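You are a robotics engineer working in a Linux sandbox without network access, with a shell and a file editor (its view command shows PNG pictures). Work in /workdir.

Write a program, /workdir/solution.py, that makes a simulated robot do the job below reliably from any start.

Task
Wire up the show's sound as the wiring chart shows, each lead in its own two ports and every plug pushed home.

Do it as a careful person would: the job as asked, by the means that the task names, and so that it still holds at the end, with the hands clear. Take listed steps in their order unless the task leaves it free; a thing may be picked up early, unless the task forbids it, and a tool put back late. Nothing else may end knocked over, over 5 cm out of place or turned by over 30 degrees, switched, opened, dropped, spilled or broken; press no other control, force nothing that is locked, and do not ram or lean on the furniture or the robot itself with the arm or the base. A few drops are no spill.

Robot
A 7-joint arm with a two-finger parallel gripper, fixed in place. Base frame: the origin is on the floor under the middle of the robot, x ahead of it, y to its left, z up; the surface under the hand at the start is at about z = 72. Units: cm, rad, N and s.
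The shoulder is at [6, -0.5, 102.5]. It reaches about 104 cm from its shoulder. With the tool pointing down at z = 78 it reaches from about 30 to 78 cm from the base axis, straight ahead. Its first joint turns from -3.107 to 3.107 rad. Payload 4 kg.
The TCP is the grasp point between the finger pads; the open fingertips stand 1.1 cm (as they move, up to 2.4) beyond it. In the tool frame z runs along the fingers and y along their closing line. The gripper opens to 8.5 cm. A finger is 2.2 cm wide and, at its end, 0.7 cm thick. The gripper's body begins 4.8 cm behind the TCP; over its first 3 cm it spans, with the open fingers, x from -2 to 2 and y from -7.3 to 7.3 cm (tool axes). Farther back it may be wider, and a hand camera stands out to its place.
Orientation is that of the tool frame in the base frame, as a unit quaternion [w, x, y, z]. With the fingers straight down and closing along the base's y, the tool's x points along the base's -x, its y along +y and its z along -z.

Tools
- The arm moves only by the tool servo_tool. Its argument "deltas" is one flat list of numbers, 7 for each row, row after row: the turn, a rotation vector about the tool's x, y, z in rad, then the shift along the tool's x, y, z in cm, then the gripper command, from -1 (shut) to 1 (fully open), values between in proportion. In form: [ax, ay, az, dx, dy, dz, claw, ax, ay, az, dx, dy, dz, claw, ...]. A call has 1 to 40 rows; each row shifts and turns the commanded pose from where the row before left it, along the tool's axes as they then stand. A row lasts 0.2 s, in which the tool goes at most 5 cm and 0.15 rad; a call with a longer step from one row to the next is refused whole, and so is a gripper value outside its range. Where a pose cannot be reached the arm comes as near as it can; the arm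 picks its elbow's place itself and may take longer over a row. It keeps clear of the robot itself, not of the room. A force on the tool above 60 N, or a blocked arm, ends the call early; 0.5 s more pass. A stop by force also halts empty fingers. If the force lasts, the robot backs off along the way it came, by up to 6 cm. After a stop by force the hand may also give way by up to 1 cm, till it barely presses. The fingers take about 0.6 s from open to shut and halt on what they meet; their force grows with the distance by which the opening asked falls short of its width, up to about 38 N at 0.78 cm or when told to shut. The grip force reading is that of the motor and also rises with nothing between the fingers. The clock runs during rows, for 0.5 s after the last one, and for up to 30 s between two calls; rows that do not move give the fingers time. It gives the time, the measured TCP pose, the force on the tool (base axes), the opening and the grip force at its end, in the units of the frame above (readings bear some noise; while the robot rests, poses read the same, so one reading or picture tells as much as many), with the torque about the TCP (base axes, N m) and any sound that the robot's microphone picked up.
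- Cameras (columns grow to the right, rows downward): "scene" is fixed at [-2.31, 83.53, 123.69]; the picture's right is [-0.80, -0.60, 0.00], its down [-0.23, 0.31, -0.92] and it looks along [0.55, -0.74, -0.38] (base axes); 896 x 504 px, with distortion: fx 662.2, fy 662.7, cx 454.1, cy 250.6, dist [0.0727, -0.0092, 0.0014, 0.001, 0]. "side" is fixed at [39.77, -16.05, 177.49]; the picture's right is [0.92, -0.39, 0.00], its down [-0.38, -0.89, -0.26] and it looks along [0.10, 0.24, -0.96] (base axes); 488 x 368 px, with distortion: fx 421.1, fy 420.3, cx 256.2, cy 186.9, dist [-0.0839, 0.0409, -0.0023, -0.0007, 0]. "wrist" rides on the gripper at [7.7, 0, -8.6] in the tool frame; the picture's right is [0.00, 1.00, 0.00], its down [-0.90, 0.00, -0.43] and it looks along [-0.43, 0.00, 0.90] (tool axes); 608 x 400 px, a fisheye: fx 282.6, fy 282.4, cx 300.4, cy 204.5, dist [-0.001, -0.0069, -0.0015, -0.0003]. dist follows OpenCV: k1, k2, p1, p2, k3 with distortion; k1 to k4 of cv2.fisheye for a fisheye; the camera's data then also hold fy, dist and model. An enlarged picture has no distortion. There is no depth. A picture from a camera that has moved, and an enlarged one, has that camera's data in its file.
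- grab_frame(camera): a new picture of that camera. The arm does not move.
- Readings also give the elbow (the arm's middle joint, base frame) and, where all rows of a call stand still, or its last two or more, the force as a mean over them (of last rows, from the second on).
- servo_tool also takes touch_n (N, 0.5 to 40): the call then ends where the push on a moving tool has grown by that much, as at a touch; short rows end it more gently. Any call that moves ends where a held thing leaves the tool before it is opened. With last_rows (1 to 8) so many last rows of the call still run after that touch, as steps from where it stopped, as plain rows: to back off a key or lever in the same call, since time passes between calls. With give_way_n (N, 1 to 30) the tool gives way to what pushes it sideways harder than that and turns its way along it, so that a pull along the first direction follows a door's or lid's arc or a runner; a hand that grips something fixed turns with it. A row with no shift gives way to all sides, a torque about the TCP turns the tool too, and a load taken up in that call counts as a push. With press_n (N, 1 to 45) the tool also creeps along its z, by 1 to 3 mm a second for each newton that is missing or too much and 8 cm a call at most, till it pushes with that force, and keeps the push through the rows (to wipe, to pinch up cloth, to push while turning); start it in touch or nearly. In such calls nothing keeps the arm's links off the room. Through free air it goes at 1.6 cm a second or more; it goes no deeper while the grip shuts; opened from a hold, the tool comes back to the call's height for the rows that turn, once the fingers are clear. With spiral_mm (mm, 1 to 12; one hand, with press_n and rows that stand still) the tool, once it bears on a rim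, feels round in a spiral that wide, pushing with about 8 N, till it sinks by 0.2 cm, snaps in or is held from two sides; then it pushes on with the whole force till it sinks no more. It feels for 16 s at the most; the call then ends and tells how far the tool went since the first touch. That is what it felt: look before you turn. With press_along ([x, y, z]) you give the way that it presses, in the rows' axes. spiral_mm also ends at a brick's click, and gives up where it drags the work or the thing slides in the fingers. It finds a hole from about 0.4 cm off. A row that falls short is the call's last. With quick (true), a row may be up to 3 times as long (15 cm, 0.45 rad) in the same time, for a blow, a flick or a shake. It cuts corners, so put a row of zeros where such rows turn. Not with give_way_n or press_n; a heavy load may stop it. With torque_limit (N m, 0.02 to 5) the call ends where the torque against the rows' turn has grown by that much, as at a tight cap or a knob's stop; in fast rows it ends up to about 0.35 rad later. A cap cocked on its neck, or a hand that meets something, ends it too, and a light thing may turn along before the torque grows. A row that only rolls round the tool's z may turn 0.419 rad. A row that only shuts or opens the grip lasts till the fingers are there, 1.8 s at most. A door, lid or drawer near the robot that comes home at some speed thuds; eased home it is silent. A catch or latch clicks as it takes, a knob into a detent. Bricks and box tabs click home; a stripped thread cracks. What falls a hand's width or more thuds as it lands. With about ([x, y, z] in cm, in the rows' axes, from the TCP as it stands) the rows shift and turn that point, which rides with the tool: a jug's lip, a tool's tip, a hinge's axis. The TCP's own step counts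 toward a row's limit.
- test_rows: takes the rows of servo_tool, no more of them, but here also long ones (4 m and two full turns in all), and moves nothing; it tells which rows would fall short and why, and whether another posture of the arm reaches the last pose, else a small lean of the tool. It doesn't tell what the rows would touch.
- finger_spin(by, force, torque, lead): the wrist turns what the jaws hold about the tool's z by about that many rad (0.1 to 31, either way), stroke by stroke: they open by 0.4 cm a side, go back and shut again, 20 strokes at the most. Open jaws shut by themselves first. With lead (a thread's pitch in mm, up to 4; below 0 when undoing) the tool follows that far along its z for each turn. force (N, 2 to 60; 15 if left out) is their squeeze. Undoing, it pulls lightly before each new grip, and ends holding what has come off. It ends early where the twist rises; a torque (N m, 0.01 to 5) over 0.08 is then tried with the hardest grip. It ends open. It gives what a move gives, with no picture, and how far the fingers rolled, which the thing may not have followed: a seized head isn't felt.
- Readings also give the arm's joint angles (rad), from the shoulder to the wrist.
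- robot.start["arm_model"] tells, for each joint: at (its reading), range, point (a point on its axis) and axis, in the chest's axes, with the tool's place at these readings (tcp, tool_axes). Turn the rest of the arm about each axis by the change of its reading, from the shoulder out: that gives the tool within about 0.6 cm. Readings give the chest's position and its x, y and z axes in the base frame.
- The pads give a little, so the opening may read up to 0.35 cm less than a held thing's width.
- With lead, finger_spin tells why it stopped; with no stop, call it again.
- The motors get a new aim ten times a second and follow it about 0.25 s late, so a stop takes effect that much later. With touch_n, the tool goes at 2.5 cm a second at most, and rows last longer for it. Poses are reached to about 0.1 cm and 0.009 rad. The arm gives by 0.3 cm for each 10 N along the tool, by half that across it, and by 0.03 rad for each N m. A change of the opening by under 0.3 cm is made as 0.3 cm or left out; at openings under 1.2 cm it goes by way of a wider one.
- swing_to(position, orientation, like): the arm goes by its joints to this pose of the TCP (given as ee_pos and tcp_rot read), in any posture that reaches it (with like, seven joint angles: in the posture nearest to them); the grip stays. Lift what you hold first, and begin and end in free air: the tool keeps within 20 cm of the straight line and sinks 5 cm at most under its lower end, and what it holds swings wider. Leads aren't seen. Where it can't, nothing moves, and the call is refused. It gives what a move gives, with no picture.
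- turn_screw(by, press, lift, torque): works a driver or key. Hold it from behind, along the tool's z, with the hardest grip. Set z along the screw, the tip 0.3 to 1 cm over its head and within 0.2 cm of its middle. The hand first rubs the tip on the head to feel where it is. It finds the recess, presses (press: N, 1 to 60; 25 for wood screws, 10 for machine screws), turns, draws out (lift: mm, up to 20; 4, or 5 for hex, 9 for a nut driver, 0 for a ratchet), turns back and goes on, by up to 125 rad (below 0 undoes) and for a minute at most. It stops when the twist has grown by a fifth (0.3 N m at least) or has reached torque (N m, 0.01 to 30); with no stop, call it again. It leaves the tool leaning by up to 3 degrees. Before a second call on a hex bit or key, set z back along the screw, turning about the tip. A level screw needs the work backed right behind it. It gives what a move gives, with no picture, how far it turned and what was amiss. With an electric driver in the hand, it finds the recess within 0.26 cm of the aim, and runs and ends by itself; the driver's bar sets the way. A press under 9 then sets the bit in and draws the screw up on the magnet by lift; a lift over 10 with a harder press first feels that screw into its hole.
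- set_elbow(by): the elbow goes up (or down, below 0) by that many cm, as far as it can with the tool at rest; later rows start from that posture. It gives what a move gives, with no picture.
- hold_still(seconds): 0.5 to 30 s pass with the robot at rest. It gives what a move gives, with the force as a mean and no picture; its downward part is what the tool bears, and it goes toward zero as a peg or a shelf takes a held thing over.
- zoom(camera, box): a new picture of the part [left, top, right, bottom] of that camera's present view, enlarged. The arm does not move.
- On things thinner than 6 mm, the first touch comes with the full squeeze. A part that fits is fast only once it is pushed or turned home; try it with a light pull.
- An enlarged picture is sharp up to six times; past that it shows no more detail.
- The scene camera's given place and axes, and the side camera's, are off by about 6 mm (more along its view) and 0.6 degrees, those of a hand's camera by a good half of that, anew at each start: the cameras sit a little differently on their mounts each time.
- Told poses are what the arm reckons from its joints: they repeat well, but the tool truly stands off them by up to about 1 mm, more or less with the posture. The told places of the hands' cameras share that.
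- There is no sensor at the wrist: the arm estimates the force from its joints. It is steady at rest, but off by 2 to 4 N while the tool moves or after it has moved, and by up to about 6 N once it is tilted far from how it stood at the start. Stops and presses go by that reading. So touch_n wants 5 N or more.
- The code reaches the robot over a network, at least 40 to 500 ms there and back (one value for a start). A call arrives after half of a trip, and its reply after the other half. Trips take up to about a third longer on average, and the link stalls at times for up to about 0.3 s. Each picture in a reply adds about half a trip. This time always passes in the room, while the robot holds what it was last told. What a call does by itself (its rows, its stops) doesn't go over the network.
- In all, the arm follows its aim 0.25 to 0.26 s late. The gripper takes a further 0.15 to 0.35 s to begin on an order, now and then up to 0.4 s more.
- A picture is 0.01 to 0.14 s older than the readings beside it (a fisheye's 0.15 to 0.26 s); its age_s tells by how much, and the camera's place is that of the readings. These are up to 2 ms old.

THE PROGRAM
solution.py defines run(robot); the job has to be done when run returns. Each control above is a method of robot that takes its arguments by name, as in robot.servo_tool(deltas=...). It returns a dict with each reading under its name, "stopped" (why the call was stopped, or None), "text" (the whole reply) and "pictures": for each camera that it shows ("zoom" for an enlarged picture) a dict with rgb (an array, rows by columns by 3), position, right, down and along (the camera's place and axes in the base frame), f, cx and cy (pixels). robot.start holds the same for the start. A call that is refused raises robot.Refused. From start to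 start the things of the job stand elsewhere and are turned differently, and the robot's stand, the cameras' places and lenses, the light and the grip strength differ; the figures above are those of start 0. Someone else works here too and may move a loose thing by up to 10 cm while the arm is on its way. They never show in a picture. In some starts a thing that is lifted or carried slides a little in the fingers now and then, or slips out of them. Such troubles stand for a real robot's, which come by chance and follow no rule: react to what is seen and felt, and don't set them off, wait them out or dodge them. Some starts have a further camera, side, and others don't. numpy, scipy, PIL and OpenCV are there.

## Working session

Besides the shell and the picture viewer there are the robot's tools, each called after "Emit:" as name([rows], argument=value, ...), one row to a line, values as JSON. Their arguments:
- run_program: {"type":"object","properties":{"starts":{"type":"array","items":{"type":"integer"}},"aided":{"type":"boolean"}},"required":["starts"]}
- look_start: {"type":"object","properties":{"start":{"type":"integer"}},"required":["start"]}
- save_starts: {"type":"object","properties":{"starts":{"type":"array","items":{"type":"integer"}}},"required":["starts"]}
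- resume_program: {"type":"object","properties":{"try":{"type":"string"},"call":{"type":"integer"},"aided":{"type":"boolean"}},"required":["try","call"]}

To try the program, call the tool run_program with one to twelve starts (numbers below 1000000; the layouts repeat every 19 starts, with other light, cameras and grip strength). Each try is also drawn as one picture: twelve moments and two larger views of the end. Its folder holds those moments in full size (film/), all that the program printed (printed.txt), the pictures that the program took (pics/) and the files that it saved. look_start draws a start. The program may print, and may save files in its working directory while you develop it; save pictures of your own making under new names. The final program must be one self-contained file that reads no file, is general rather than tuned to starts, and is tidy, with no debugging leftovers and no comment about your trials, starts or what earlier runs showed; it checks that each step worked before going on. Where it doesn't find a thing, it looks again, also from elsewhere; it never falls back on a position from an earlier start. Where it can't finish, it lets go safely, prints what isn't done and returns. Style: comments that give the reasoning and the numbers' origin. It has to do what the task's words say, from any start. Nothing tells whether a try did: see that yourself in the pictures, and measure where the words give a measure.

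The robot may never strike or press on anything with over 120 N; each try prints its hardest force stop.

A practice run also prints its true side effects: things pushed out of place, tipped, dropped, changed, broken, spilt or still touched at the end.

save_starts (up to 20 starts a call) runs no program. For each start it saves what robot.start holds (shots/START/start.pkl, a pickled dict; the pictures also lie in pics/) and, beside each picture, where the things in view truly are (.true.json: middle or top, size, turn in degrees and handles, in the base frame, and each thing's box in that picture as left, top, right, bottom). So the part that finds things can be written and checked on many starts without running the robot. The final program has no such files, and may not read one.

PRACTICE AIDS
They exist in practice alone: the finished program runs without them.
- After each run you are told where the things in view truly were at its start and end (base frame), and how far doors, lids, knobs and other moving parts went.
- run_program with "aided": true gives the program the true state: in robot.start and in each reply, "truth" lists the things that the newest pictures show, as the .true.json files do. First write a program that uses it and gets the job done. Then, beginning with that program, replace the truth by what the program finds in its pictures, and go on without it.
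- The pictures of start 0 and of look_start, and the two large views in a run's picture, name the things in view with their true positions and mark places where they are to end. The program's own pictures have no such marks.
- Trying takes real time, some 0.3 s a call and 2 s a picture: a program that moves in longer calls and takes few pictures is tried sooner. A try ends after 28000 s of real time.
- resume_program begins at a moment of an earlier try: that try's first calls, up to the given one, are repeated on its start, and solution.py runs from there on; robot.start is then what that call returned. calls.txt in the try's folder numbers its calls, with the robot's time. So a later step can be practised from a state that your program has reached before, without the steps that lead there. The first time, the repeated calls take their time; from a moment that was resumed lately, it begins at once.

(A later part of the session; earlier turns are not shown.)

```bash
cd /workdir; cat dev/src/d_leads.py
```

```text
# -------------------------------------------------------------------- finding the leads

# A plug's score is 1 if all of it shows.  Under 0.5 it is partly covered, or it is no plug
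# but a bundle of cords.
SURE, FAINT = 0.5, 0.28


class Plug:
    """A plug on the table: the middle of its barrel and the heading of its pin."""

    def __init__(self, colour, size, middle, yaw, score):
        self.colour, self.size, self.score = colour, size, score
        self.middle, self.yaw = middle, yaw

    def at(self, ahead):
        return self.middle + np.multiply.outer(ahead, heading(self.yaw))


def undo_glare(layers, rgb, shades):
    """Mend the colour layers where there is glare; shades are rgb with the table as 1."""
    # Once its red is saturated, orange turns yellow.  In true yellow the green is then
    # saturated too, or exceeds the blue by over 0.6; in orange it does by 0.2 to 0.55.
    orange = (rgb[..., 0] > 248) & (rgb[..., 1] < 245) & (shades[..., 1] - shades[..., 2] < 0.58)
    layers["orange"] += layers["yellow"] * orange
    layers["yellow"] *= ~orange
    # Along a barrel a stripe of up to 0.8 cm, or 11 cells, loses most of its colour.  It is
    # brighter than the table, still tinted, and has the full colour on both sides.
    tint = 1 - shades.min(2) / shades.max(2)
    washed = (shades.max(2) > 1.08) * np.clip((tint - 0.08) / 0.06, 0, 1)
    for layer in layers.values():
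        between = cv2.morphologyEx(layer, cv2.MORPH_CLOSE, np.ones((11, 11)))
        layer += np.clip(washed * between - sum(layers.values()), 0, 1)


def table_layers(rgb, seen):
    """The colour layers of a picture of the table, with layers for white and black."""
    table = np.median(rgb[seen], axis=0)
    layers = colour_layers(rgb, table)
    undo_glare(layers, rgb, (rgb + 4) / (table + 4))
    # White and black are told against the table near by, which has glare and shadows.
    grey = rgb.mean(2)
    coarse = cv2.resize(grey, None, fx=0.25, fy=0.25, interpolation=cv2.INTER_AREA)
    ground = cv2.resize(ndimage.percentile_filter(coarse, 60, size=15), grey.shape[::-1]) + 1.0
    neutral = rgb / table * table.mean()
    room = np.maximum(np.minimum(1.75 * ground, 245) - ground, 20)      # glare leaves less
    colourless = sum(layers.values()) < 0.3
    layers["white"] = np.clip((neutral.min(2) - ground) / room * 3 - 1, 0, 1) * colourless
    layers["black"] = np.clip((0.7 - neutral.max(2) / ground) / 0.2, 0, 1)
    return layers


class TopView:
    """The table as seen from straight above, and what lies on it.

    It is pieced together from tiles: a view, and the two corners of the part that it shows.
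    loose gives the size and number of each colour's loose plugs, plugged the ports in use.
    """

    CELL = 0.07     # about a pixel of the enlarged pictures; a cord is 6 cells wide
    LEVEL = 0.6     # the height of the plugs' axes: there the picture is true to place

    def __init__(self, tiles, loose, plugged):
        corners = np.array([corner for _, *pair in tiles for corner in pair])
        self.low, high = corners.min(0), corners.max(0)
        ticks = [np.arange(a, b, self.CELL) for a, b in zip(self.low, high)]
        x, y = np.meshgrid(*ticks, indexing="ij")
        self.points = np.dstack([x, y, np.full_like(x, self.LEVEL)])
        self.layers = {colour: np.zeros(x.shape, np.float32) for colour in (*COLOURS, "black")}
        slant = np.full(x.shape, np.inf)
        for view, (_, right), (_, left) in tiles:
            part = np.s_[:, slice(*np.searchsorted(y[0], (right, left)))]
            rgb, seen = view.sample(self.points[part])
            # Plugs that are in their ports hang in front of the table in the picture.
            hidden = np.zeros(x.shape, np.uint8)
            for port in plugged:
                box = view.project(port + grid((0, -BARREL - SLEEVE), (-0.9, 0.9), (-0.7, 0.7)))
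                outline = self.cells(view.on_plane(box, 2, self.LEVEL))[:, ::-1]
                cv2.fillConvexPoly(hidden, cv2.convexHull(outline.astype(np.int32)), 1)
            # Where tiles overlap, the one that looks most nearly straight down wins.
            shown = seen & (hidden[part] == 0)
            offset = np.where(shown, np.abs(y[part] - (left + right) / 2), np.inf)
            better = offset < slant[part]
            slant[part][better] = offset[better]
            for colour, layer in table_layers(cv2.GaussianBlur(rgb, (0, 0), 0.7), seen).items():
                self.layers[colour][part][better] = layer[better]
        self.seen = np.isfinite(slant)
        self.dark = self.layers.pop("black")
        self.filled = np.minimum(sum(self.layers.values()), 1)
        self.loose_ends = {colour: count for colour, (_, count) in loose.items()}
        self.plugs = [plug for colour, (size, count) in loose.items()
                      for plug in self.find_plugs(colour, size)[:count]]

    def cells(self, points):
        return (points[..., :2] - self.low) / self.CELL

    def read(self, layer, points):
        cells = np.moveaxis(self.cells(points), -1, 0)
        return ndimage.map_coordinates(layer, cells, order=1, output=float)

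    def leads_with(self, loose_ends, but=None):
        """A layer of the leads that have so many loose ends, widened by 0.5 cm."""
        layers = [self.layers[colour] for colour in COLOURS
                  if self.loose_ends.get(colour, 0) == loose_ends and colour != but]
        return cv2.dilate(np.max([0 * self.filled, *layers], 0), np.ones((15, 15)))

    def find_plugs(self, colour, size):
        """Plugs of one colour, the clearest first: a barrel, the black sleeve, then the cord."""
        own = self.layers[colour]
        # Another lead may lie over a plug, so its colour doesn't count against one.
        other = self.filled - own - (self.layers["white"] if colour != "white" else 0)
        other = np.maximum(other, 0)
        without_glints = cv2.morphologyEx(own, cv2.MORPH_CLOSE, np.ones((4, 4)))
        barrel = 2 * np.maximum(without_glints, 0.6 * other) - 1
        sleeve = 2 * np.maximum(self.dark, 0.35 * other) - 1
        # Only a barrel, not a cord, fills most of a square of 1 cm.
        square = (round(1 / self.CELL),) * 2
        likely = (cv2.blur(barrel, square) > 0.25) & (cv2.blur(own, square) > 0.25)
        starts = self.points[::3, ::3][likely[::3, ::3]]

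        def score(places, r=size[0]):
            """For each (x, y, yaw): a full barrel, none of its colour round it, and a tail."""
            def mean(layer, ahead, aside):
                offsets = np.exp(1j * places[:, 2:]) * plan(grid(ahead, aside))
                return self.read(layer, flat(plan(places)[:, None] + offsets)).mean(1)

            along, aside = np.linspace(-1.25, 1.25, 7), (0.13 - r, -0.25, 0, 0.25, r - 0.13)
            body = (mean(barrel, along, aside) + np.minimum(3 * mean(own, along, aside) - 1, 0)
                    - 0.4 * mean(own, along[1:-1], (-r - 0.12, r + 0.12))
                    - 0.3 * mean(own, (-1.6, 1.6), (-0.42, 0.42)))
            tail = (0.75 * mean(sleeve, (-1.75, -1.95, -2.15), (-0.14, 0, 0.14))
                    + 0.25 * mean(barrel, (-2.7, -2.95), [0]))
            return body * (0.6 + 0.4 * tail)

        plugs, yaws = [], rad(np.arange(0, 360, 12))
        places = np.array([(x, y, yaw) for x, y, _ in starts for yaw in yaws]).reshape(-1, 3)
        scores = score(places)
        while len(scores) and scores.max() > FAINT / 2:
            best = places[scores.argmax()]
            for reach in (0.16, 0.08, 0.04):
                near = best + grid(*[(-1, -0.5, 0, 0.5, 1)] * 3) * [reach, reach, reach * 0.8]
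                fits = score(near)
                best = near[fits > fits.max() - 0.003].mean(0)
            plug = Plug(colour, size, np.r_[best[:2], size[0]], best[2], fits.max())
            if plug.score > FAINT and -STRIP < plug.middle[0] < -0.55:
                plugs.append(plug)
            gap = np.abs(plan(places)[:, None] - plan(plug.at(np.linspace(-1.2, 1.2, 7))))
            scores[gap.min(1) < 2 * size[0] - 0.3] = 0      # two barrels can't overlap
        return sorted(plugs, key=lambda plug: -plug.score)

    def follow(self, colour, start, yaws):
        """A cord from a point on, as far as it can be followed: a point every 0.5 cm.

        It leaves in one of those headings.  The 150 best paths so far are carried along.
        """
        own = self.layers[colour]
        # Going on under another lead costs little, over the bare table much.
        gain = 1.5 * own + 0.45 * (self.filled - own)
        gain = cv2.GaussianBlur(gain, (0, 0), 0.15 / self.CELL) - 0.5
        paths, totals = np.full((len(yaws), 1), plan(start)), np.zeros(len(yaws))
        turns = rad(np.arange(-24, 25, 4))      # a cord bends no tighter than 1.2 cm
        best = (0, paths[0])
        for _ in range(int(2 * CORD_LENGTH)):
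            yaws = (yaws[:, None] + turns).ravel()
            ends = np.repeat(paths[:, -1], len(turns)) + 0.5 * np.exp(1j * yaws)
            in_view = self.read(self.seen, flat(ends)) > 0.5
            gains = np.where(in_view, self.read(gain, flat(ends)), -0.5)
            totals = (totals[:, None] - 2 * turns ** 2).ravel() + gains
            keep = np.argsort(-totals)[:150]
            paths = np.column_stack([paths[keep // len(turns)], ends[keep]])
            yaws, totals = yaws[keep], totals[keep]
            if totals[0] > best[0]:
                best = (totals[0], paths[0])
            elif totals[0] < best[0] - 1.5:
                break
        return flat(best[1], CORD_R)

    def trace(self, plug):
        """The cord from a plug's sleeve on."""
        return self.follow(plug.colour, plug.at(-TO_CORD), np.array([plug.yaw + np.pi]))

    def cord_ends(self, colour, size):
        """Stand-ins for a plug that isn't seen, at the places where its cord is lost to view."""
        labels, count = ndimage.label(self.layers[colour] > 0.5)
        if count == 0:
            return []
        piece = self.points[labels == 1 + np.bincount(labels.ravel())[1:].argmax()]
        cord = piece[[len(piece) // 4]]
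        ends = []
        for _ in range(2):      # out to one end, and from there to the other
            cord = self.follow(colour, cord[-1], rad(np.arange(0, 360, 30)))
            if len(cord) > 8:
                along = unit(cord[-2] - cord[-5])
                middle = cord[-2] + TO_CORD * along
                ends.append(Plug(colour, size, middle, np.angle(plan(along)), 0))
        return ends

    def draw(self, layer, points, width, value):
        """Set layer to value along a line through the points."""
        cells = np.round(16 * self.cells(points)[:, ::-1]).astype(np.int32)
        cv2.polylines(layer, [cells], False, value, max(1, round(width / self.CELL)), shift=4)

    def heights(self, target=None):
        """How high the leads lie at each cell, without the target plug."""
        own = self.layers[target.colour].copy() if target else 0
        rest = self.filled - own
        if target:
            self.draw(own, target.at(np.array([-1.6, 1.2])), 2 * target.size[0] + 0.6, 0)
            pin = target.at(np.array([1.4, 1.4 + target.size[2]]))
            self.draw(own, pin, 1.1, 0)
            if target.colour != "white":    # a bare pin glints like the white lead
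                glint = self.layers["white"].copy()
                self.draw(glint, pin, 1.1, 0)
                rest = rest - self.layers["white"] + glint
        heights = ((own + rest > 0.5) * 2 * CORD_R).astype(np.float32)
        if target:
            # A cord that crosses the barrel is stiff enough to stay high on either side.
            axis = target.at(np.linspace(-BARREL / 2, BARREL / 2, 15))
            crossed = axis[self.read(rest, axis) > 0.5]
            if len(crossed):
                distance = np.linalg.norm((self.points - crossed.mean(0))[..., :2], axis=2)
                heights += (heights > 0) * np.maximum(2 * target.size[0] - 0.25 * distance, 0)
        for plug in self.plugs:
            if plug is not target and plug.score > SURE:
                r, pin_r, pin = plug.size
                sleeve_to_tip = plug.at(np.array([-2.2, 1.4 + pin - pin_r]))
                self.draw(heights, sleeve_to_tip, max(2 * pin_r, 0.5), r + 0.35)
                self.draw(heights, plug.at(np.array([-1.1, 1.1])), 2 * r, 2 * r)
        return heights
```

```bash
cd /workdir; cat dev/src/c_chart.py; cat dev/src/a_core.py
```

```text
# -------------------------------------------------------------------- reading the chart

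# Hues in degrees, once the ground is made grey; white has none.
HUES = {"red": 0, "orange": 25, "yellow": 49, "green": 125, "blue": 218}
COLOURS = [*HUES, "white"]


def colour_layers(rgb, ground):
    """For each colour of lead but white, how much each pixel looks like it, from 0 to 1."""
    hue, saturation, value = cv2.split(cv2.cvtColor((rgb + 4) / (ground + 4), cv2.COLOR_RGB2HSV))
    nearest = np.abs(wrap(rad(hue[..., None] - list(HUES.values())))).argmin(-1)
    # The green is a dull one: its saturation is 0.45, that of the others 0.7.
    vivid = np.clip((saturation - np.where(nearest == 3, 0.17, 0.25)) / 0.2, 0, 1) * (value > 0.25)
    return {colour: (vivid * (nearest == i)).astype(np.float32) for i, colour in enumerate(HUES)}


def on_board(px):
    """Points on a plane that leans behind the mixer about as the chart does, 1 mm a pixel.

    As long as the camera stands still, it doesn't matter that the chart is off this plane.
    """
    z = 40 - px[..., 1] / 10
    return np.stack([13 + 0.3 * z, 35 - px[..., 0] / 10, z], -1)


def find_rows(view):
    """Ways to see the chart: its rows' colours from the top, and a homography.

    Each row is a coloured bar between two labels.  The homography takes (along, row), where
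    the bars run from along = 0 to 1, to the pixels of on_board.
    """
    rgb, _ = view.sample(on_board(np.dstack(np.meshgrid(np.arange(700), np.arange(420)))))
    paper = np.median(rgb[150:300, 280:420], axis=(0, 1))
    bars = {}
    for colour, layer in colour_layers(cv2.GaussianBlur(rgb, (0, 0), 0.8), paper).items():
        labels, _ = ndimage.label(layer > 0.3)
        found = []
        for i, box in enumerate(ndimage.find_objects(labels), 1):
            y, x = np.nonzero(labels[box] == i) + np.array([[box[0].start], [box[1].start]])
            length = 12 ** 0.5 * x.std()        # the spread of an evenly filled bar
            if 70 < length < 190 and 4 < len(x) / length < 18:      # about 12 by 1 cm
                line = np.polyfit(x, y, 1)
                ends = x.mean() + np.array([-0.5, 0.5]) * length
                if abs(line[0]) < 0.5 and (y - np.polyval(line, x)).std() < 6:
                    bar = np.column_stack([ends, np.polyval(line, ends)])
                    found.append((abs(x.mean() - 350), bar))
        if not found:
            return []
        bars[colour] = min(found, key=lambda bar: bar[0])[1]        # the one nearest the middle
    order = sorted(bars, key=lambda colour: bars[colour][:, 1].mean())
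    ends = np.concatenate([bars[colour] for colour in order])
    # The white bar doesn't stand out.  Its row is the one that leaves the rows evenly spaced.
    layouts = []
    for white in range(6):
        ideal = grid([row for row in range(6) if row != white], (0, 1))[:, ::-1].copy()
        homography, _ = cv2.findHomography(ideal, ends)
        if homography is None:
            continue
        if np.abs(cv2.perspectiveTransform(ideal[None], homography) - ends).max() < 4:
            layouts.append((order[:white] + ["white"] + order[white:], homography))
    return layouts


def ink_columns(ink):
    """A line of text, cut to its ink and brought to 160 columns of 16 blurred values."""
    y, x = np.nonzero(ink > 0.5)
    line = ink[y.min():y.max() + 1, x.min():x.max() + 1].astype(np.float32)
    line = cv2.resize(line, (160, 16), interpolation=cv2.INTER_AREA)
    return cv2.GaussianBlur(line, (0, 0), 0.8).T


def lettered(name):
    """A port's name in bold letters like the chart's, as ink_columns gives it."""
    image = Image.new("L", (500, 80))
    pen, font = ImageDraw.Draw(image), ImageFont.load_default(60)
    pen.text((5, 70), name.replace(" ", "  "), 255, font, anchor="ls", stroke_width=1)
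    if name.endswith("1"):      # on the chart it has a foot
        right = image.getbbox()[2]
        pen.rectangle((right - 18, 65, right + 9, 70), 255)
    return ink_columns(np.array(image) / 255)


def read_label(grey):
    """The port's name that is most like the text in this picture of a label, or None."""
    paper = cv2.morphologyEx(grey, cv2.MORPH_CLOSE, np.ones((21, 21))) + 1
    ink = 1 - grey / paper
    ink = np.clip(2 * ink / np.percentile(ink, 95) - 0.6, 0, 1)
    labels, _ = ndimage.label(ink > 0.3)
    # The label's frame is cut by the picture's edge or is a flat line; letters are tall.
    letters = [i for i, (rows, _) in enumerate(ndimage.find_objects(labels), 1)
               if 0 < rows.start < rows.stop - 0.25 * len(ink) and rows.stop < len(ink)]
    ink[~np.isin(labels, letters)] = 0
    if (ink > 0.5).sum() < 100:
        return None
    # The letters differ in width from ours, so the columns are matched elastically.
    models = [lettered(name) for name in PORT_PATTERN]
    unlike = ((ink_columns(ink)[:, None, None] - models) ** 2).mean(-1)
    total = np.where(np.arange(160) < 2, unlike[0], np.inf)
    for step in unlike[1:]:
        before = np.pad(total, ((0, 0), (2, 0)), constant_values=np.inf)
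        stretched = np.minimum(before[:, 2:], before[:, :-2]) + 0.05
        total = step + np.minimum(before[:, 1:-1], stretched)
    return list(PORT_PATTERN)[total[:, -2:].min(1).argmin()]


def read_row(arm, row, homography):
    """The names to the left and right of a bar, each read in an enlarged picture of its own."""
    names = []
    for middle in (-0.445, 1.445):      # the labels' measures, in bar lengths and rows
        spots = np.meshgrid(middle + np.linspace(-0.43, 0.43, 310),
                            row + np.linspace(-0.47, 0.15, 62))
        points = on_board(cv2.perspectiveTransform(np.dstack(spots), homography))
        view = arm.look(points[::61, ::309].reshape(-1, 3))
        names.append(read_label(view.sample(points)[0].mean(2)))
    return tuple(names)


def read_chart(arm):
    """The two ports of each lead.

    A reading counts if it names every port.  If it doesn't, as when glare or a knob hides
    a label, the chart is read from another place.
    """
    board = np.r_[grid([12], (-28, 22), [0]), grid([24], (-32, 24), [32])]
    for eye in ((-22, -4, 48), (-20, -18, 52), (-20, 12, 52), (-12, -4, 56), (-28, -4, 44)):
        go_high(arm, viewing_pose(arm, board, eye, rad(-110), 0))
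        for colours, homography in find_rows(arm.look(board)):
            wiring = {colour: read_row(arm, i, homography) for i, colour in enumerate(colours)}
            if set(itertools.chain(*wiring.values())) == set(PORT_PATTERN):
                return wiring
    raise Trouble("the wiring chart could not be read")
"""Patch the six leads between the sound boxes as the wiring chart shows.

The hand camera finds the row of ports and, from the same pictures, its own true place on
the hand.  Each plug is then looked for on the table, taken by its barrel, measured in the
fingers, felt into its port and pushed until it is home.  A plug that can't be taken where
it lies is first moved into the open, or hauled up if it hangs over the table's edge.  At
the end every port is looked at again.

Lengths are in cm, angles in rad.  Once the ports are found, all places are in the "desk
frame": the box fronts are the plane x = 0, x points into them, y runs to the left along
them and z = 0 is the table top.  A pose of the hand is (x, y, z, yaw, tilt, roll): the
middle of the shut fingertips, the heading of the hand's camera side, how far the fingers
point ahead of straight down, and the roll about the heading.
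"""
import contextlib
import itertools

import cv2
import numpy as np
from PIL import Image, ImageDraw, ImageFont
from scipy import ndimage, optimize
from scipy.spatial.transform import Rotation

rad = np.radians

TABLE_Z = 72.0      # the task's figure for the table top, base frame
TIP = 2.4           # the task's figure: shut fingertips beyond the TCP
FULL_OPEN = 8.5
STILL = 3           # rows of rest (0.2 s each) that let the arm settle for a picture

# The equipment, as measured in enlarged pictures.  The ports' places along the row only
# tell which ring is which; each port is measured anew.
PORT_PATTERN = {
    "HOST OUT": 36.0, "GUEST OUT": 28.0, "STOVE OUT": 20.0,
    "MIXER IN 1": 11.8, "MIXER IN 2": 7.4, "MIXER IN 3": 3.0,
    "MIXER A": -3.0, "MIXER B": -7.4, "MIXER MON": -11.8,
    "RECORDER A": -20.3, "RECORDER B": -25.1, "SPEAKER IN": -35.7,
}
PORT_Z = 4.0        # ports above the table
RING_R = 0.87       # the grey ring round each port

# The two sizes of plug: the barrel's radius, and the pin's radius and length.  The mini
# plugs belong in the six ports on the left, whose holes are the narrow ones.  Behind each
# barrel a black sleeve leads to the cord.
MINI, JACK = (0.6, 0.175, 1.4), (0.7, 0.32, 3.0)
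BARREL, SLEEVE, CORD_R = 2.8, 1.0, 0.225
TO_CORD = BARREL / 2 + SLEEVE       # from the barrel's middle
CORD_LENGTH = 48.0
STRIP = 28.0        # depth of the table before the boxes


class Trouble(Exception):
    """A step did not work; the text says what was seen or felt."""


# ---------------------------------------------------------------------------- geometry

def wrap(angle):
    return (angle + np.pi) % (2 * np.pi) - np.pi


def unit(v):
    return v / np.linalg.norm(v, axis=-1, keepdims=True)


def heading(yaw):
    return np.stack([np.cos(yaw), np.sin(yaw), np.zeros_like(yaw)], -1)


def plan(points):
    """The places of points on the table as x + iy, in which form they are easy to turn."""
    return points[..., 0] + 1j * points[..., 1]


def flat(places, z=0.0):
    """Points at height z from places on the table that are given as x + iy."""
    return np.stack([places.real, places.imag, np.full(places.shape, z)], -1)


def tool_axes(pose):
    """The tool's x, y, z as columns, for one pose or an array of them."""
    angles = np.asarray(pose, float)[..., [3, 5, 4]] * [1, 1, -1]
    return Rotation.from_euler("ZXY", angles).as_matrix() * [1, -1, -1]


def pose_from(tip, axes, near_yaw):
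    yaw, roll, pitch = Rotation.from_matrix(axes * [1, -1, -1]).as_euler("ZXY")
    return np.r_[tip, near_yaw + wrap(yaw - near_yaw), -pitch, roll]


def shifted(pose, shift):
    return np.r_[pose[:3] + shift, pose[3:]]


def grid(*values):
    """Every combination of the values, one to a row."""
    return np.array(list(itertools.product(*values)), float)


class Frame:
    """A level frame, given by its origin and its yaw in the base frame."""

    def __init__(self, x=0.0, y=0.0, yaw=0.0):
        self.origin = np.array([x, y, TABLE_Z])
        self.yaw = yaw
        self.axes = Rotation.from_euler("z", yaw).as_matrix()

    def from_base(self, points):
        return (np.asarray(points) - self.origin) @ self.axes

    def to_base(self, points):
        return np.asarray(points) @ self.axes.T + self.origin


class View:
    """A picture with its camera placed in a frame.

    mount corrects the told place: a rotation vector and a shift, in the camera's own axes.
    """

    def __init__(self, picture, frame, mount=np.zeros(6)):
        self.picture = picture
        self.rgb = picture["rgb"]
        told = np.column_stack([picture[k] for k in ("right", "down", "along")])
        self.position = frame.from_base(picture["position"] + told @ mount[3:])
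        self.axes = frame.axes.T @ told @ Rotation.from_rotvec(mount[:3]).as_matrix()
        self.f = np.array([picture["f"], picture.get("fy", picture["f"])])
        self.centre = np.array([picture["cx"], picture["cy"]])

    def project(self, points):
        return self.pixels((points - self.position) @ self.axes)

    def pixels(self, local):
        """Pixels of points that are given in the camera's own axes."""
        xy, depth = local[..., :2], local[..., 2:]
        model, k = self.picture.get("model"), self.picture.get("dist")
        if model == "fisheye":
            r = np.linalg.norm(xy, axis=-1, keepdims=True) + 1e-9
            t = np.arctan2(r, depth)
            xy = xy / r * t * np.polyval(np.r_[k[::-1], 1], t * t)
        else:
            xy = xy / np.maximum(depth, 1e-3)
            if model == "radial":       # the tangential terms are under a pixel
                r2 = np.minimum((xy * xy).sum(-1, keepdims=True), 2.0)
                xy = xy * np.polyval([k[4], k[1], k[0], 1], r2)
        return xy * self.f + self.centre

    def rays(self, pixels):
        """Unit rays through pixels of an enlarged (so undistorted) picture."""
        xy = (np.asarray(pixels) - self.centre) / self.f
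        return unit(xy @ self.axes[:, :2].T + self.axes[:, 2])

    def on_plane(self, pixels, axis, level):
        """Where those rays meet the plane on which that coordinate has that level."""
        rays = self.rays(pixels)
        return self.position + rays * ((level - self.position[axis]) / rays[..., axis, None])

    def sample(self, points):
        """The colours at a 2-D array of points, and which of them lie in the picture."""
        px = self.project(points).astype(np.float32)
        seen = ((px > 0) & (px < np.array(self.rgb.shape[1::-1]) - 1)).all(-1)
        seen &= unit(points - self.position) @ self.axes[:, 2] > 0.5
        colours = cv2.remap(self.rgb, px[..., 0], px[..., 1], cv2.INTER_LINEAR,
                            borderMode=cv2.BORDER_REPLICATE)
        return colours.astype(np.float32), seen


# ------------------------------------------------------------------------------ the arm

class Arm:
    """The robot's controls, with poses in a frame of our choice."""

    def __init__(self, robot):
        self.robot = robot
        self.reply = start = robot.start
        self.frame = Frame()
        self.mount = np.zeros(6)
        self.opening = FULL_OPEN
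        model = start["arm_model"]
        joints = np.array(model["point"]) @ np.array(start["chest axes"]) + start["chest position"]
        self.shoulder = joints[1]
        self.upper_arm = np.linalg.norm(joints[3] - joints[1])
        self.forearm = np.linalg.norm(joints[5] - joints[3])
        self.wrist_to_tip = np.linalg.norm(joints[5] - start["ee_pos"]) + TIP
        # With the elbow up, the yaw is the sum of the first and the last joint.  Counting
        # it on from there, without wrapping, keeps every turn inside that joint's range.
        self.aim = np.zeros(6)
        self.aim[3] = self.azimuth(self.frame.from_base(start["ee_pos"])) + start["joint angles"][6]
        self.aim = self.measured()
        self.lens = View(start["pictures"]["wrist"], self.frame)
        axes = tool_axes(self.aim)
        self.told_camera = ((self.lens.position - self.aim[:3]) @ axes, axes.T @ self.lens.axes)

    def measured(self):
        w, x, y, z = self.reply["tcp_rot"]
        axes = self.frame.axes.T @ Rotation.from_quat([x, y, z, w]).as_matrix()
        tip = self.frame.from_base(self.reply["ee_pos"]) + TIP * axes[:, 2]
        return pose_from(tip, axes, self.aim[3])

    def force(self):
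        return np.array(self.reply.get("mean force", self.reply["wrist_force"])) @ self.frame.axes

    def use_frame(self, frame):
        self.aim[:3] = frame.from_base(self.frame.to_base(self.aim[:3]))
        self.aim[3] += self.frame.yaw - frame.yaw
        self.frame = frame

    def camera_in_tool(self):
        """The hand camera's place (from the fingertips) and axes, in the tool's axes."""
        place, axes = self.told_camera
        turn = Rotation.from_rotvec(self.mount[:3]).as_matrix()
        return place + axes @ self.mount[3:], axes @ turn

    # Reach.

    def azimuth(self, points):
        """The heading from the shoulder to the points; it doesn't jump anywhere in front."""
        d = self.frame.to_base(points) - self.shoulder
        return np.arctan2(d[..., 1], d[..., 0]) - self.frame.yaw

    def unwound(self, poses):
        """The same poses, with yaws that put the last joint inside its range."""
        poses = np.array(poses, float)
        azimuth = self.azimuth(poses[..., :3] - self.wrist_to_tip * tool_axes(poses)[..., 2])
        poses[..., 3] = azimuth + wrap(poses[..., 3] - azimuth)
        return poses

    def strain(self, poses):
        """How hard poses are on the arm, elbow up: 0 is easy, from 1 on they are shunned.

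        Joint 4 lets the wrist be 24.4 to 73.5 cm from the shoulder, joint 6 bends 2.04 rad
        and joint 7 turns 3.05 rad.  Near those ends the arm swings its elbow far out.
        """
        axes = tool_axes(poses)
        wrist = poses[..., :3] - self.wrist_to_tip * axes[..., 2]
        line = wrist - self.frame.from_base(self.shoulder)
        span = np.linalg.norm(line, axis=-1)
        corner = (self.forearm ** 2 + span ** 2 - self.upper_arm ** 2) / (2 * self.forearm * span)
        slope = np.arcsin(line[..., 2] / span) - np.arccos(np.clip(corner, -1, 1))
        azimuth = self.azimuth(wrist)
        forearm = heading(azimuth) * np.cos(slope)[..., None]
        forearm[..., 2] = np.sin(slope)
        bend = np.arccos(np.clip((forearm * axes[..., 2]).sum(-1), -1, 1))
        twist = np.abs(wrap(poses[..., 3] - azimuth))
        over_base = np.linalg.norm(line[..., :2], axis=-1)
        return np.max([(32 - span) / 6.5, (span - 66) / 6, (bend - 1.6) / 0.3, (twist - 2.0) / 0.95,
                       (22 - over_base) / 10, np.zeros_like(span)], axis=0)

    # Moving.

    def call(self, name, **arguments):
        self.reply = getattr(self.robot, name)(**arguments)
        return self.reply

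    def rows(self, poses, step, turn=0.14):
        """Rows from the present aim through the poses, each with the pose it ends at.

        The turns stay just under the task's limits: 0.15 rad, or 0.419 for a plain roll.
        """
        rows, last = [], self.aim
        for goal in poses:
            start, change = last, goal - last
            angle = np.linalg.norm(change[3:])
            plain_roll = not np.any(np.abs(np.r_[start[4:], goal[4:], change[:3]]) > 1e-6)
            count = max((np.linalg.norm(change[:3]) + TIP * np.linalg.norm(change[4:])) / step,
                        angle * (1 + abs(np.sin(goal[5]))) ** 0.5 / (0.4 if plain_roll else turn))
            for share in np.linspace(0, 1, int(count) + 2)[1:]:
                pose = start + share * change
                a, b = tool_axes(last), tool_axes(pose)
                shift = (pose[:3] - TIP * b[:, 2] - last[:3] + TIP * a[:, 2]) @ a
                rows.append((np.r_[Rotation.from_matrix(a.T @ b).as_rotvec(), shift], pose))
                last = pose
        return rows

    def deltas(self, steps):
        claw = 2 * self.opening / FULL_OPEN - 1
        return [float(v) for step in steps for v in (*step, claw)]

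    def can(self, *poses):
        """Whether the arm, from its present posture, can follow this way."""
        # A long way is tested in coarser steps, as a call takes 40 rows at the most.
        for step, turn in ((4.0, 0.14), (8.0, 0.3), (20.0, 0.7)):
            rows = self.rows(poses, step, turn)
            if len(rows) <= 40:
                break
        try:
            reply = self.robot.test_rows(deltas=self.deltas(r for r, _ in rows))
        except self.robot.Refused:
            return False
        return "fall short" not in reply["text"]

    def move(self, *poses, step=4.0, rest=0, **options):
        """Go through the poses, step cm to a row, then stand for rest rows.

        Gives False if the arm was stopped or fell short.
        """
        rows = self.rows(poses, step) + [(np.zeros(6), poses[-1])] * rest
        for i in range(0, len(rows), 40):
            part = rows[i:i + 40]
            reply = self.call("servo_tool", deltas=self.deltas(r for r, _ in part), **options)
            self.aim = part[-1][1]
            if reply["stopped"] or "out of reach" in reply["text"]:
                self.aim = self.measured()
                return False
        return True

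    def arrive(self, *poses, **options):
        """Move, and come to rest exactly at the last pose, which has to be in free air.

        Rows count from the robot's own aim, and that shifts when the hand bears on
        something.  A miss beyond the task's 0.1 cm and 0.009 rad is such a shift.
        """
        if not self.move(*poses, rest=STILL, **options):
            return False
        miss = np.abs(self.measured() - self.aim)
        if miss[:3].max() < 0.12 and miss[3:].max() < 0.011:
            return True
        self.aim = self.measured()
        return self.move(poses[-1], rest=STILL)

    def grip(self, opening):
        """Drive the fingers to this opening; gives the opening that they reached."""
        self.opening = opening
        return self.call("servo_tool", deltas=self.deltas([np.zeros(6)]))["opening"]

    def swing(self, pose):
        """Go to the pose by the joints, into the plain posture with the elbow up.

        Close to the robot the wrist may have turned over.  Turning it back takes the hand
        round a cone as wide as the wrist is bent, and a wide one is refused.  It is then done
        high above the chart, with the fingers along the forearm.
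        """
        try:
            self.swing_direct(pose)
        except self.robot.Refused:
            azimuth = self.azimuth(pose[:3])
            tip = self.frame.from_base(self.shoulder) + 43 * heading(azimuth)
            straight = np.r_[tip[:2], 42, azimuth, rad(58), 0]
            if self.can(straight):
                self.move(straight)
            self.swing_direct(straight)
            self.swing_direct(pose)

    def swing_direct(self, pose):
        pose = self.unwound(pose)
        axes = self.frame.axes @ tool_axes(pose)
        azimuth = self.azimuth(pose[:3])
        like = [azimuth + self.frame.yaw, 0.4, 0.0, 1.7, 0.0, 1.0, pose[3] - azimuth]
        self.call("swing_to", position=(self.frame.to_base(pose[:3]) - TIP * axes[:, 2]).tolist(),
                  orientation=np.roll(Rotation.from_matrix(axes).as_quat(), 1).tolist(),
                  like=[float(q) for q in like])
        self.aim = pose
        self.aim = self.measured()

    def is_plain(self):
        """Whether the elbow is about up and the wrist not turned over, as strain assumes."""
        q = self.reply["joint angles"]
        return q[1] > -0.45 and abs(q[2]) < 0.7 and abs(q[4]) < 1.3

    # Looking.

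    def pixels_from(self, poses, points):
        """Where the points would lie in the hand camera's picture: poses by points by 2."""
        place, camera_axes = self.camera_in_tool()
        local = (points - poses[:, None, :3]) @ tool_axes(poses)
        return self.lens.pixels((local - place) @ camera_axes)

    def look(self, points):
        """An enlarged picture from the hand camera, just wide enough for the points.

        The picture is a quarter of a second old, so the move before it has to end with
        STILL rows of rest.
        """
        px = self.pixels_from(self.measured()[None], np.asarray(points, float))[0]
        size = np.array(self.lens.rgb.shape[1::-1])
        low = np.clip(px.min(0), 1, size - 42)
        high = np.clip(px.max(0), low + 40, size - 1)
        reply = self.robot.zoom(camera="wrist", box=np.r_[low, high].tolist())
        return View(reply["pictures"]["zoom"], self.frame, self.mount)
```

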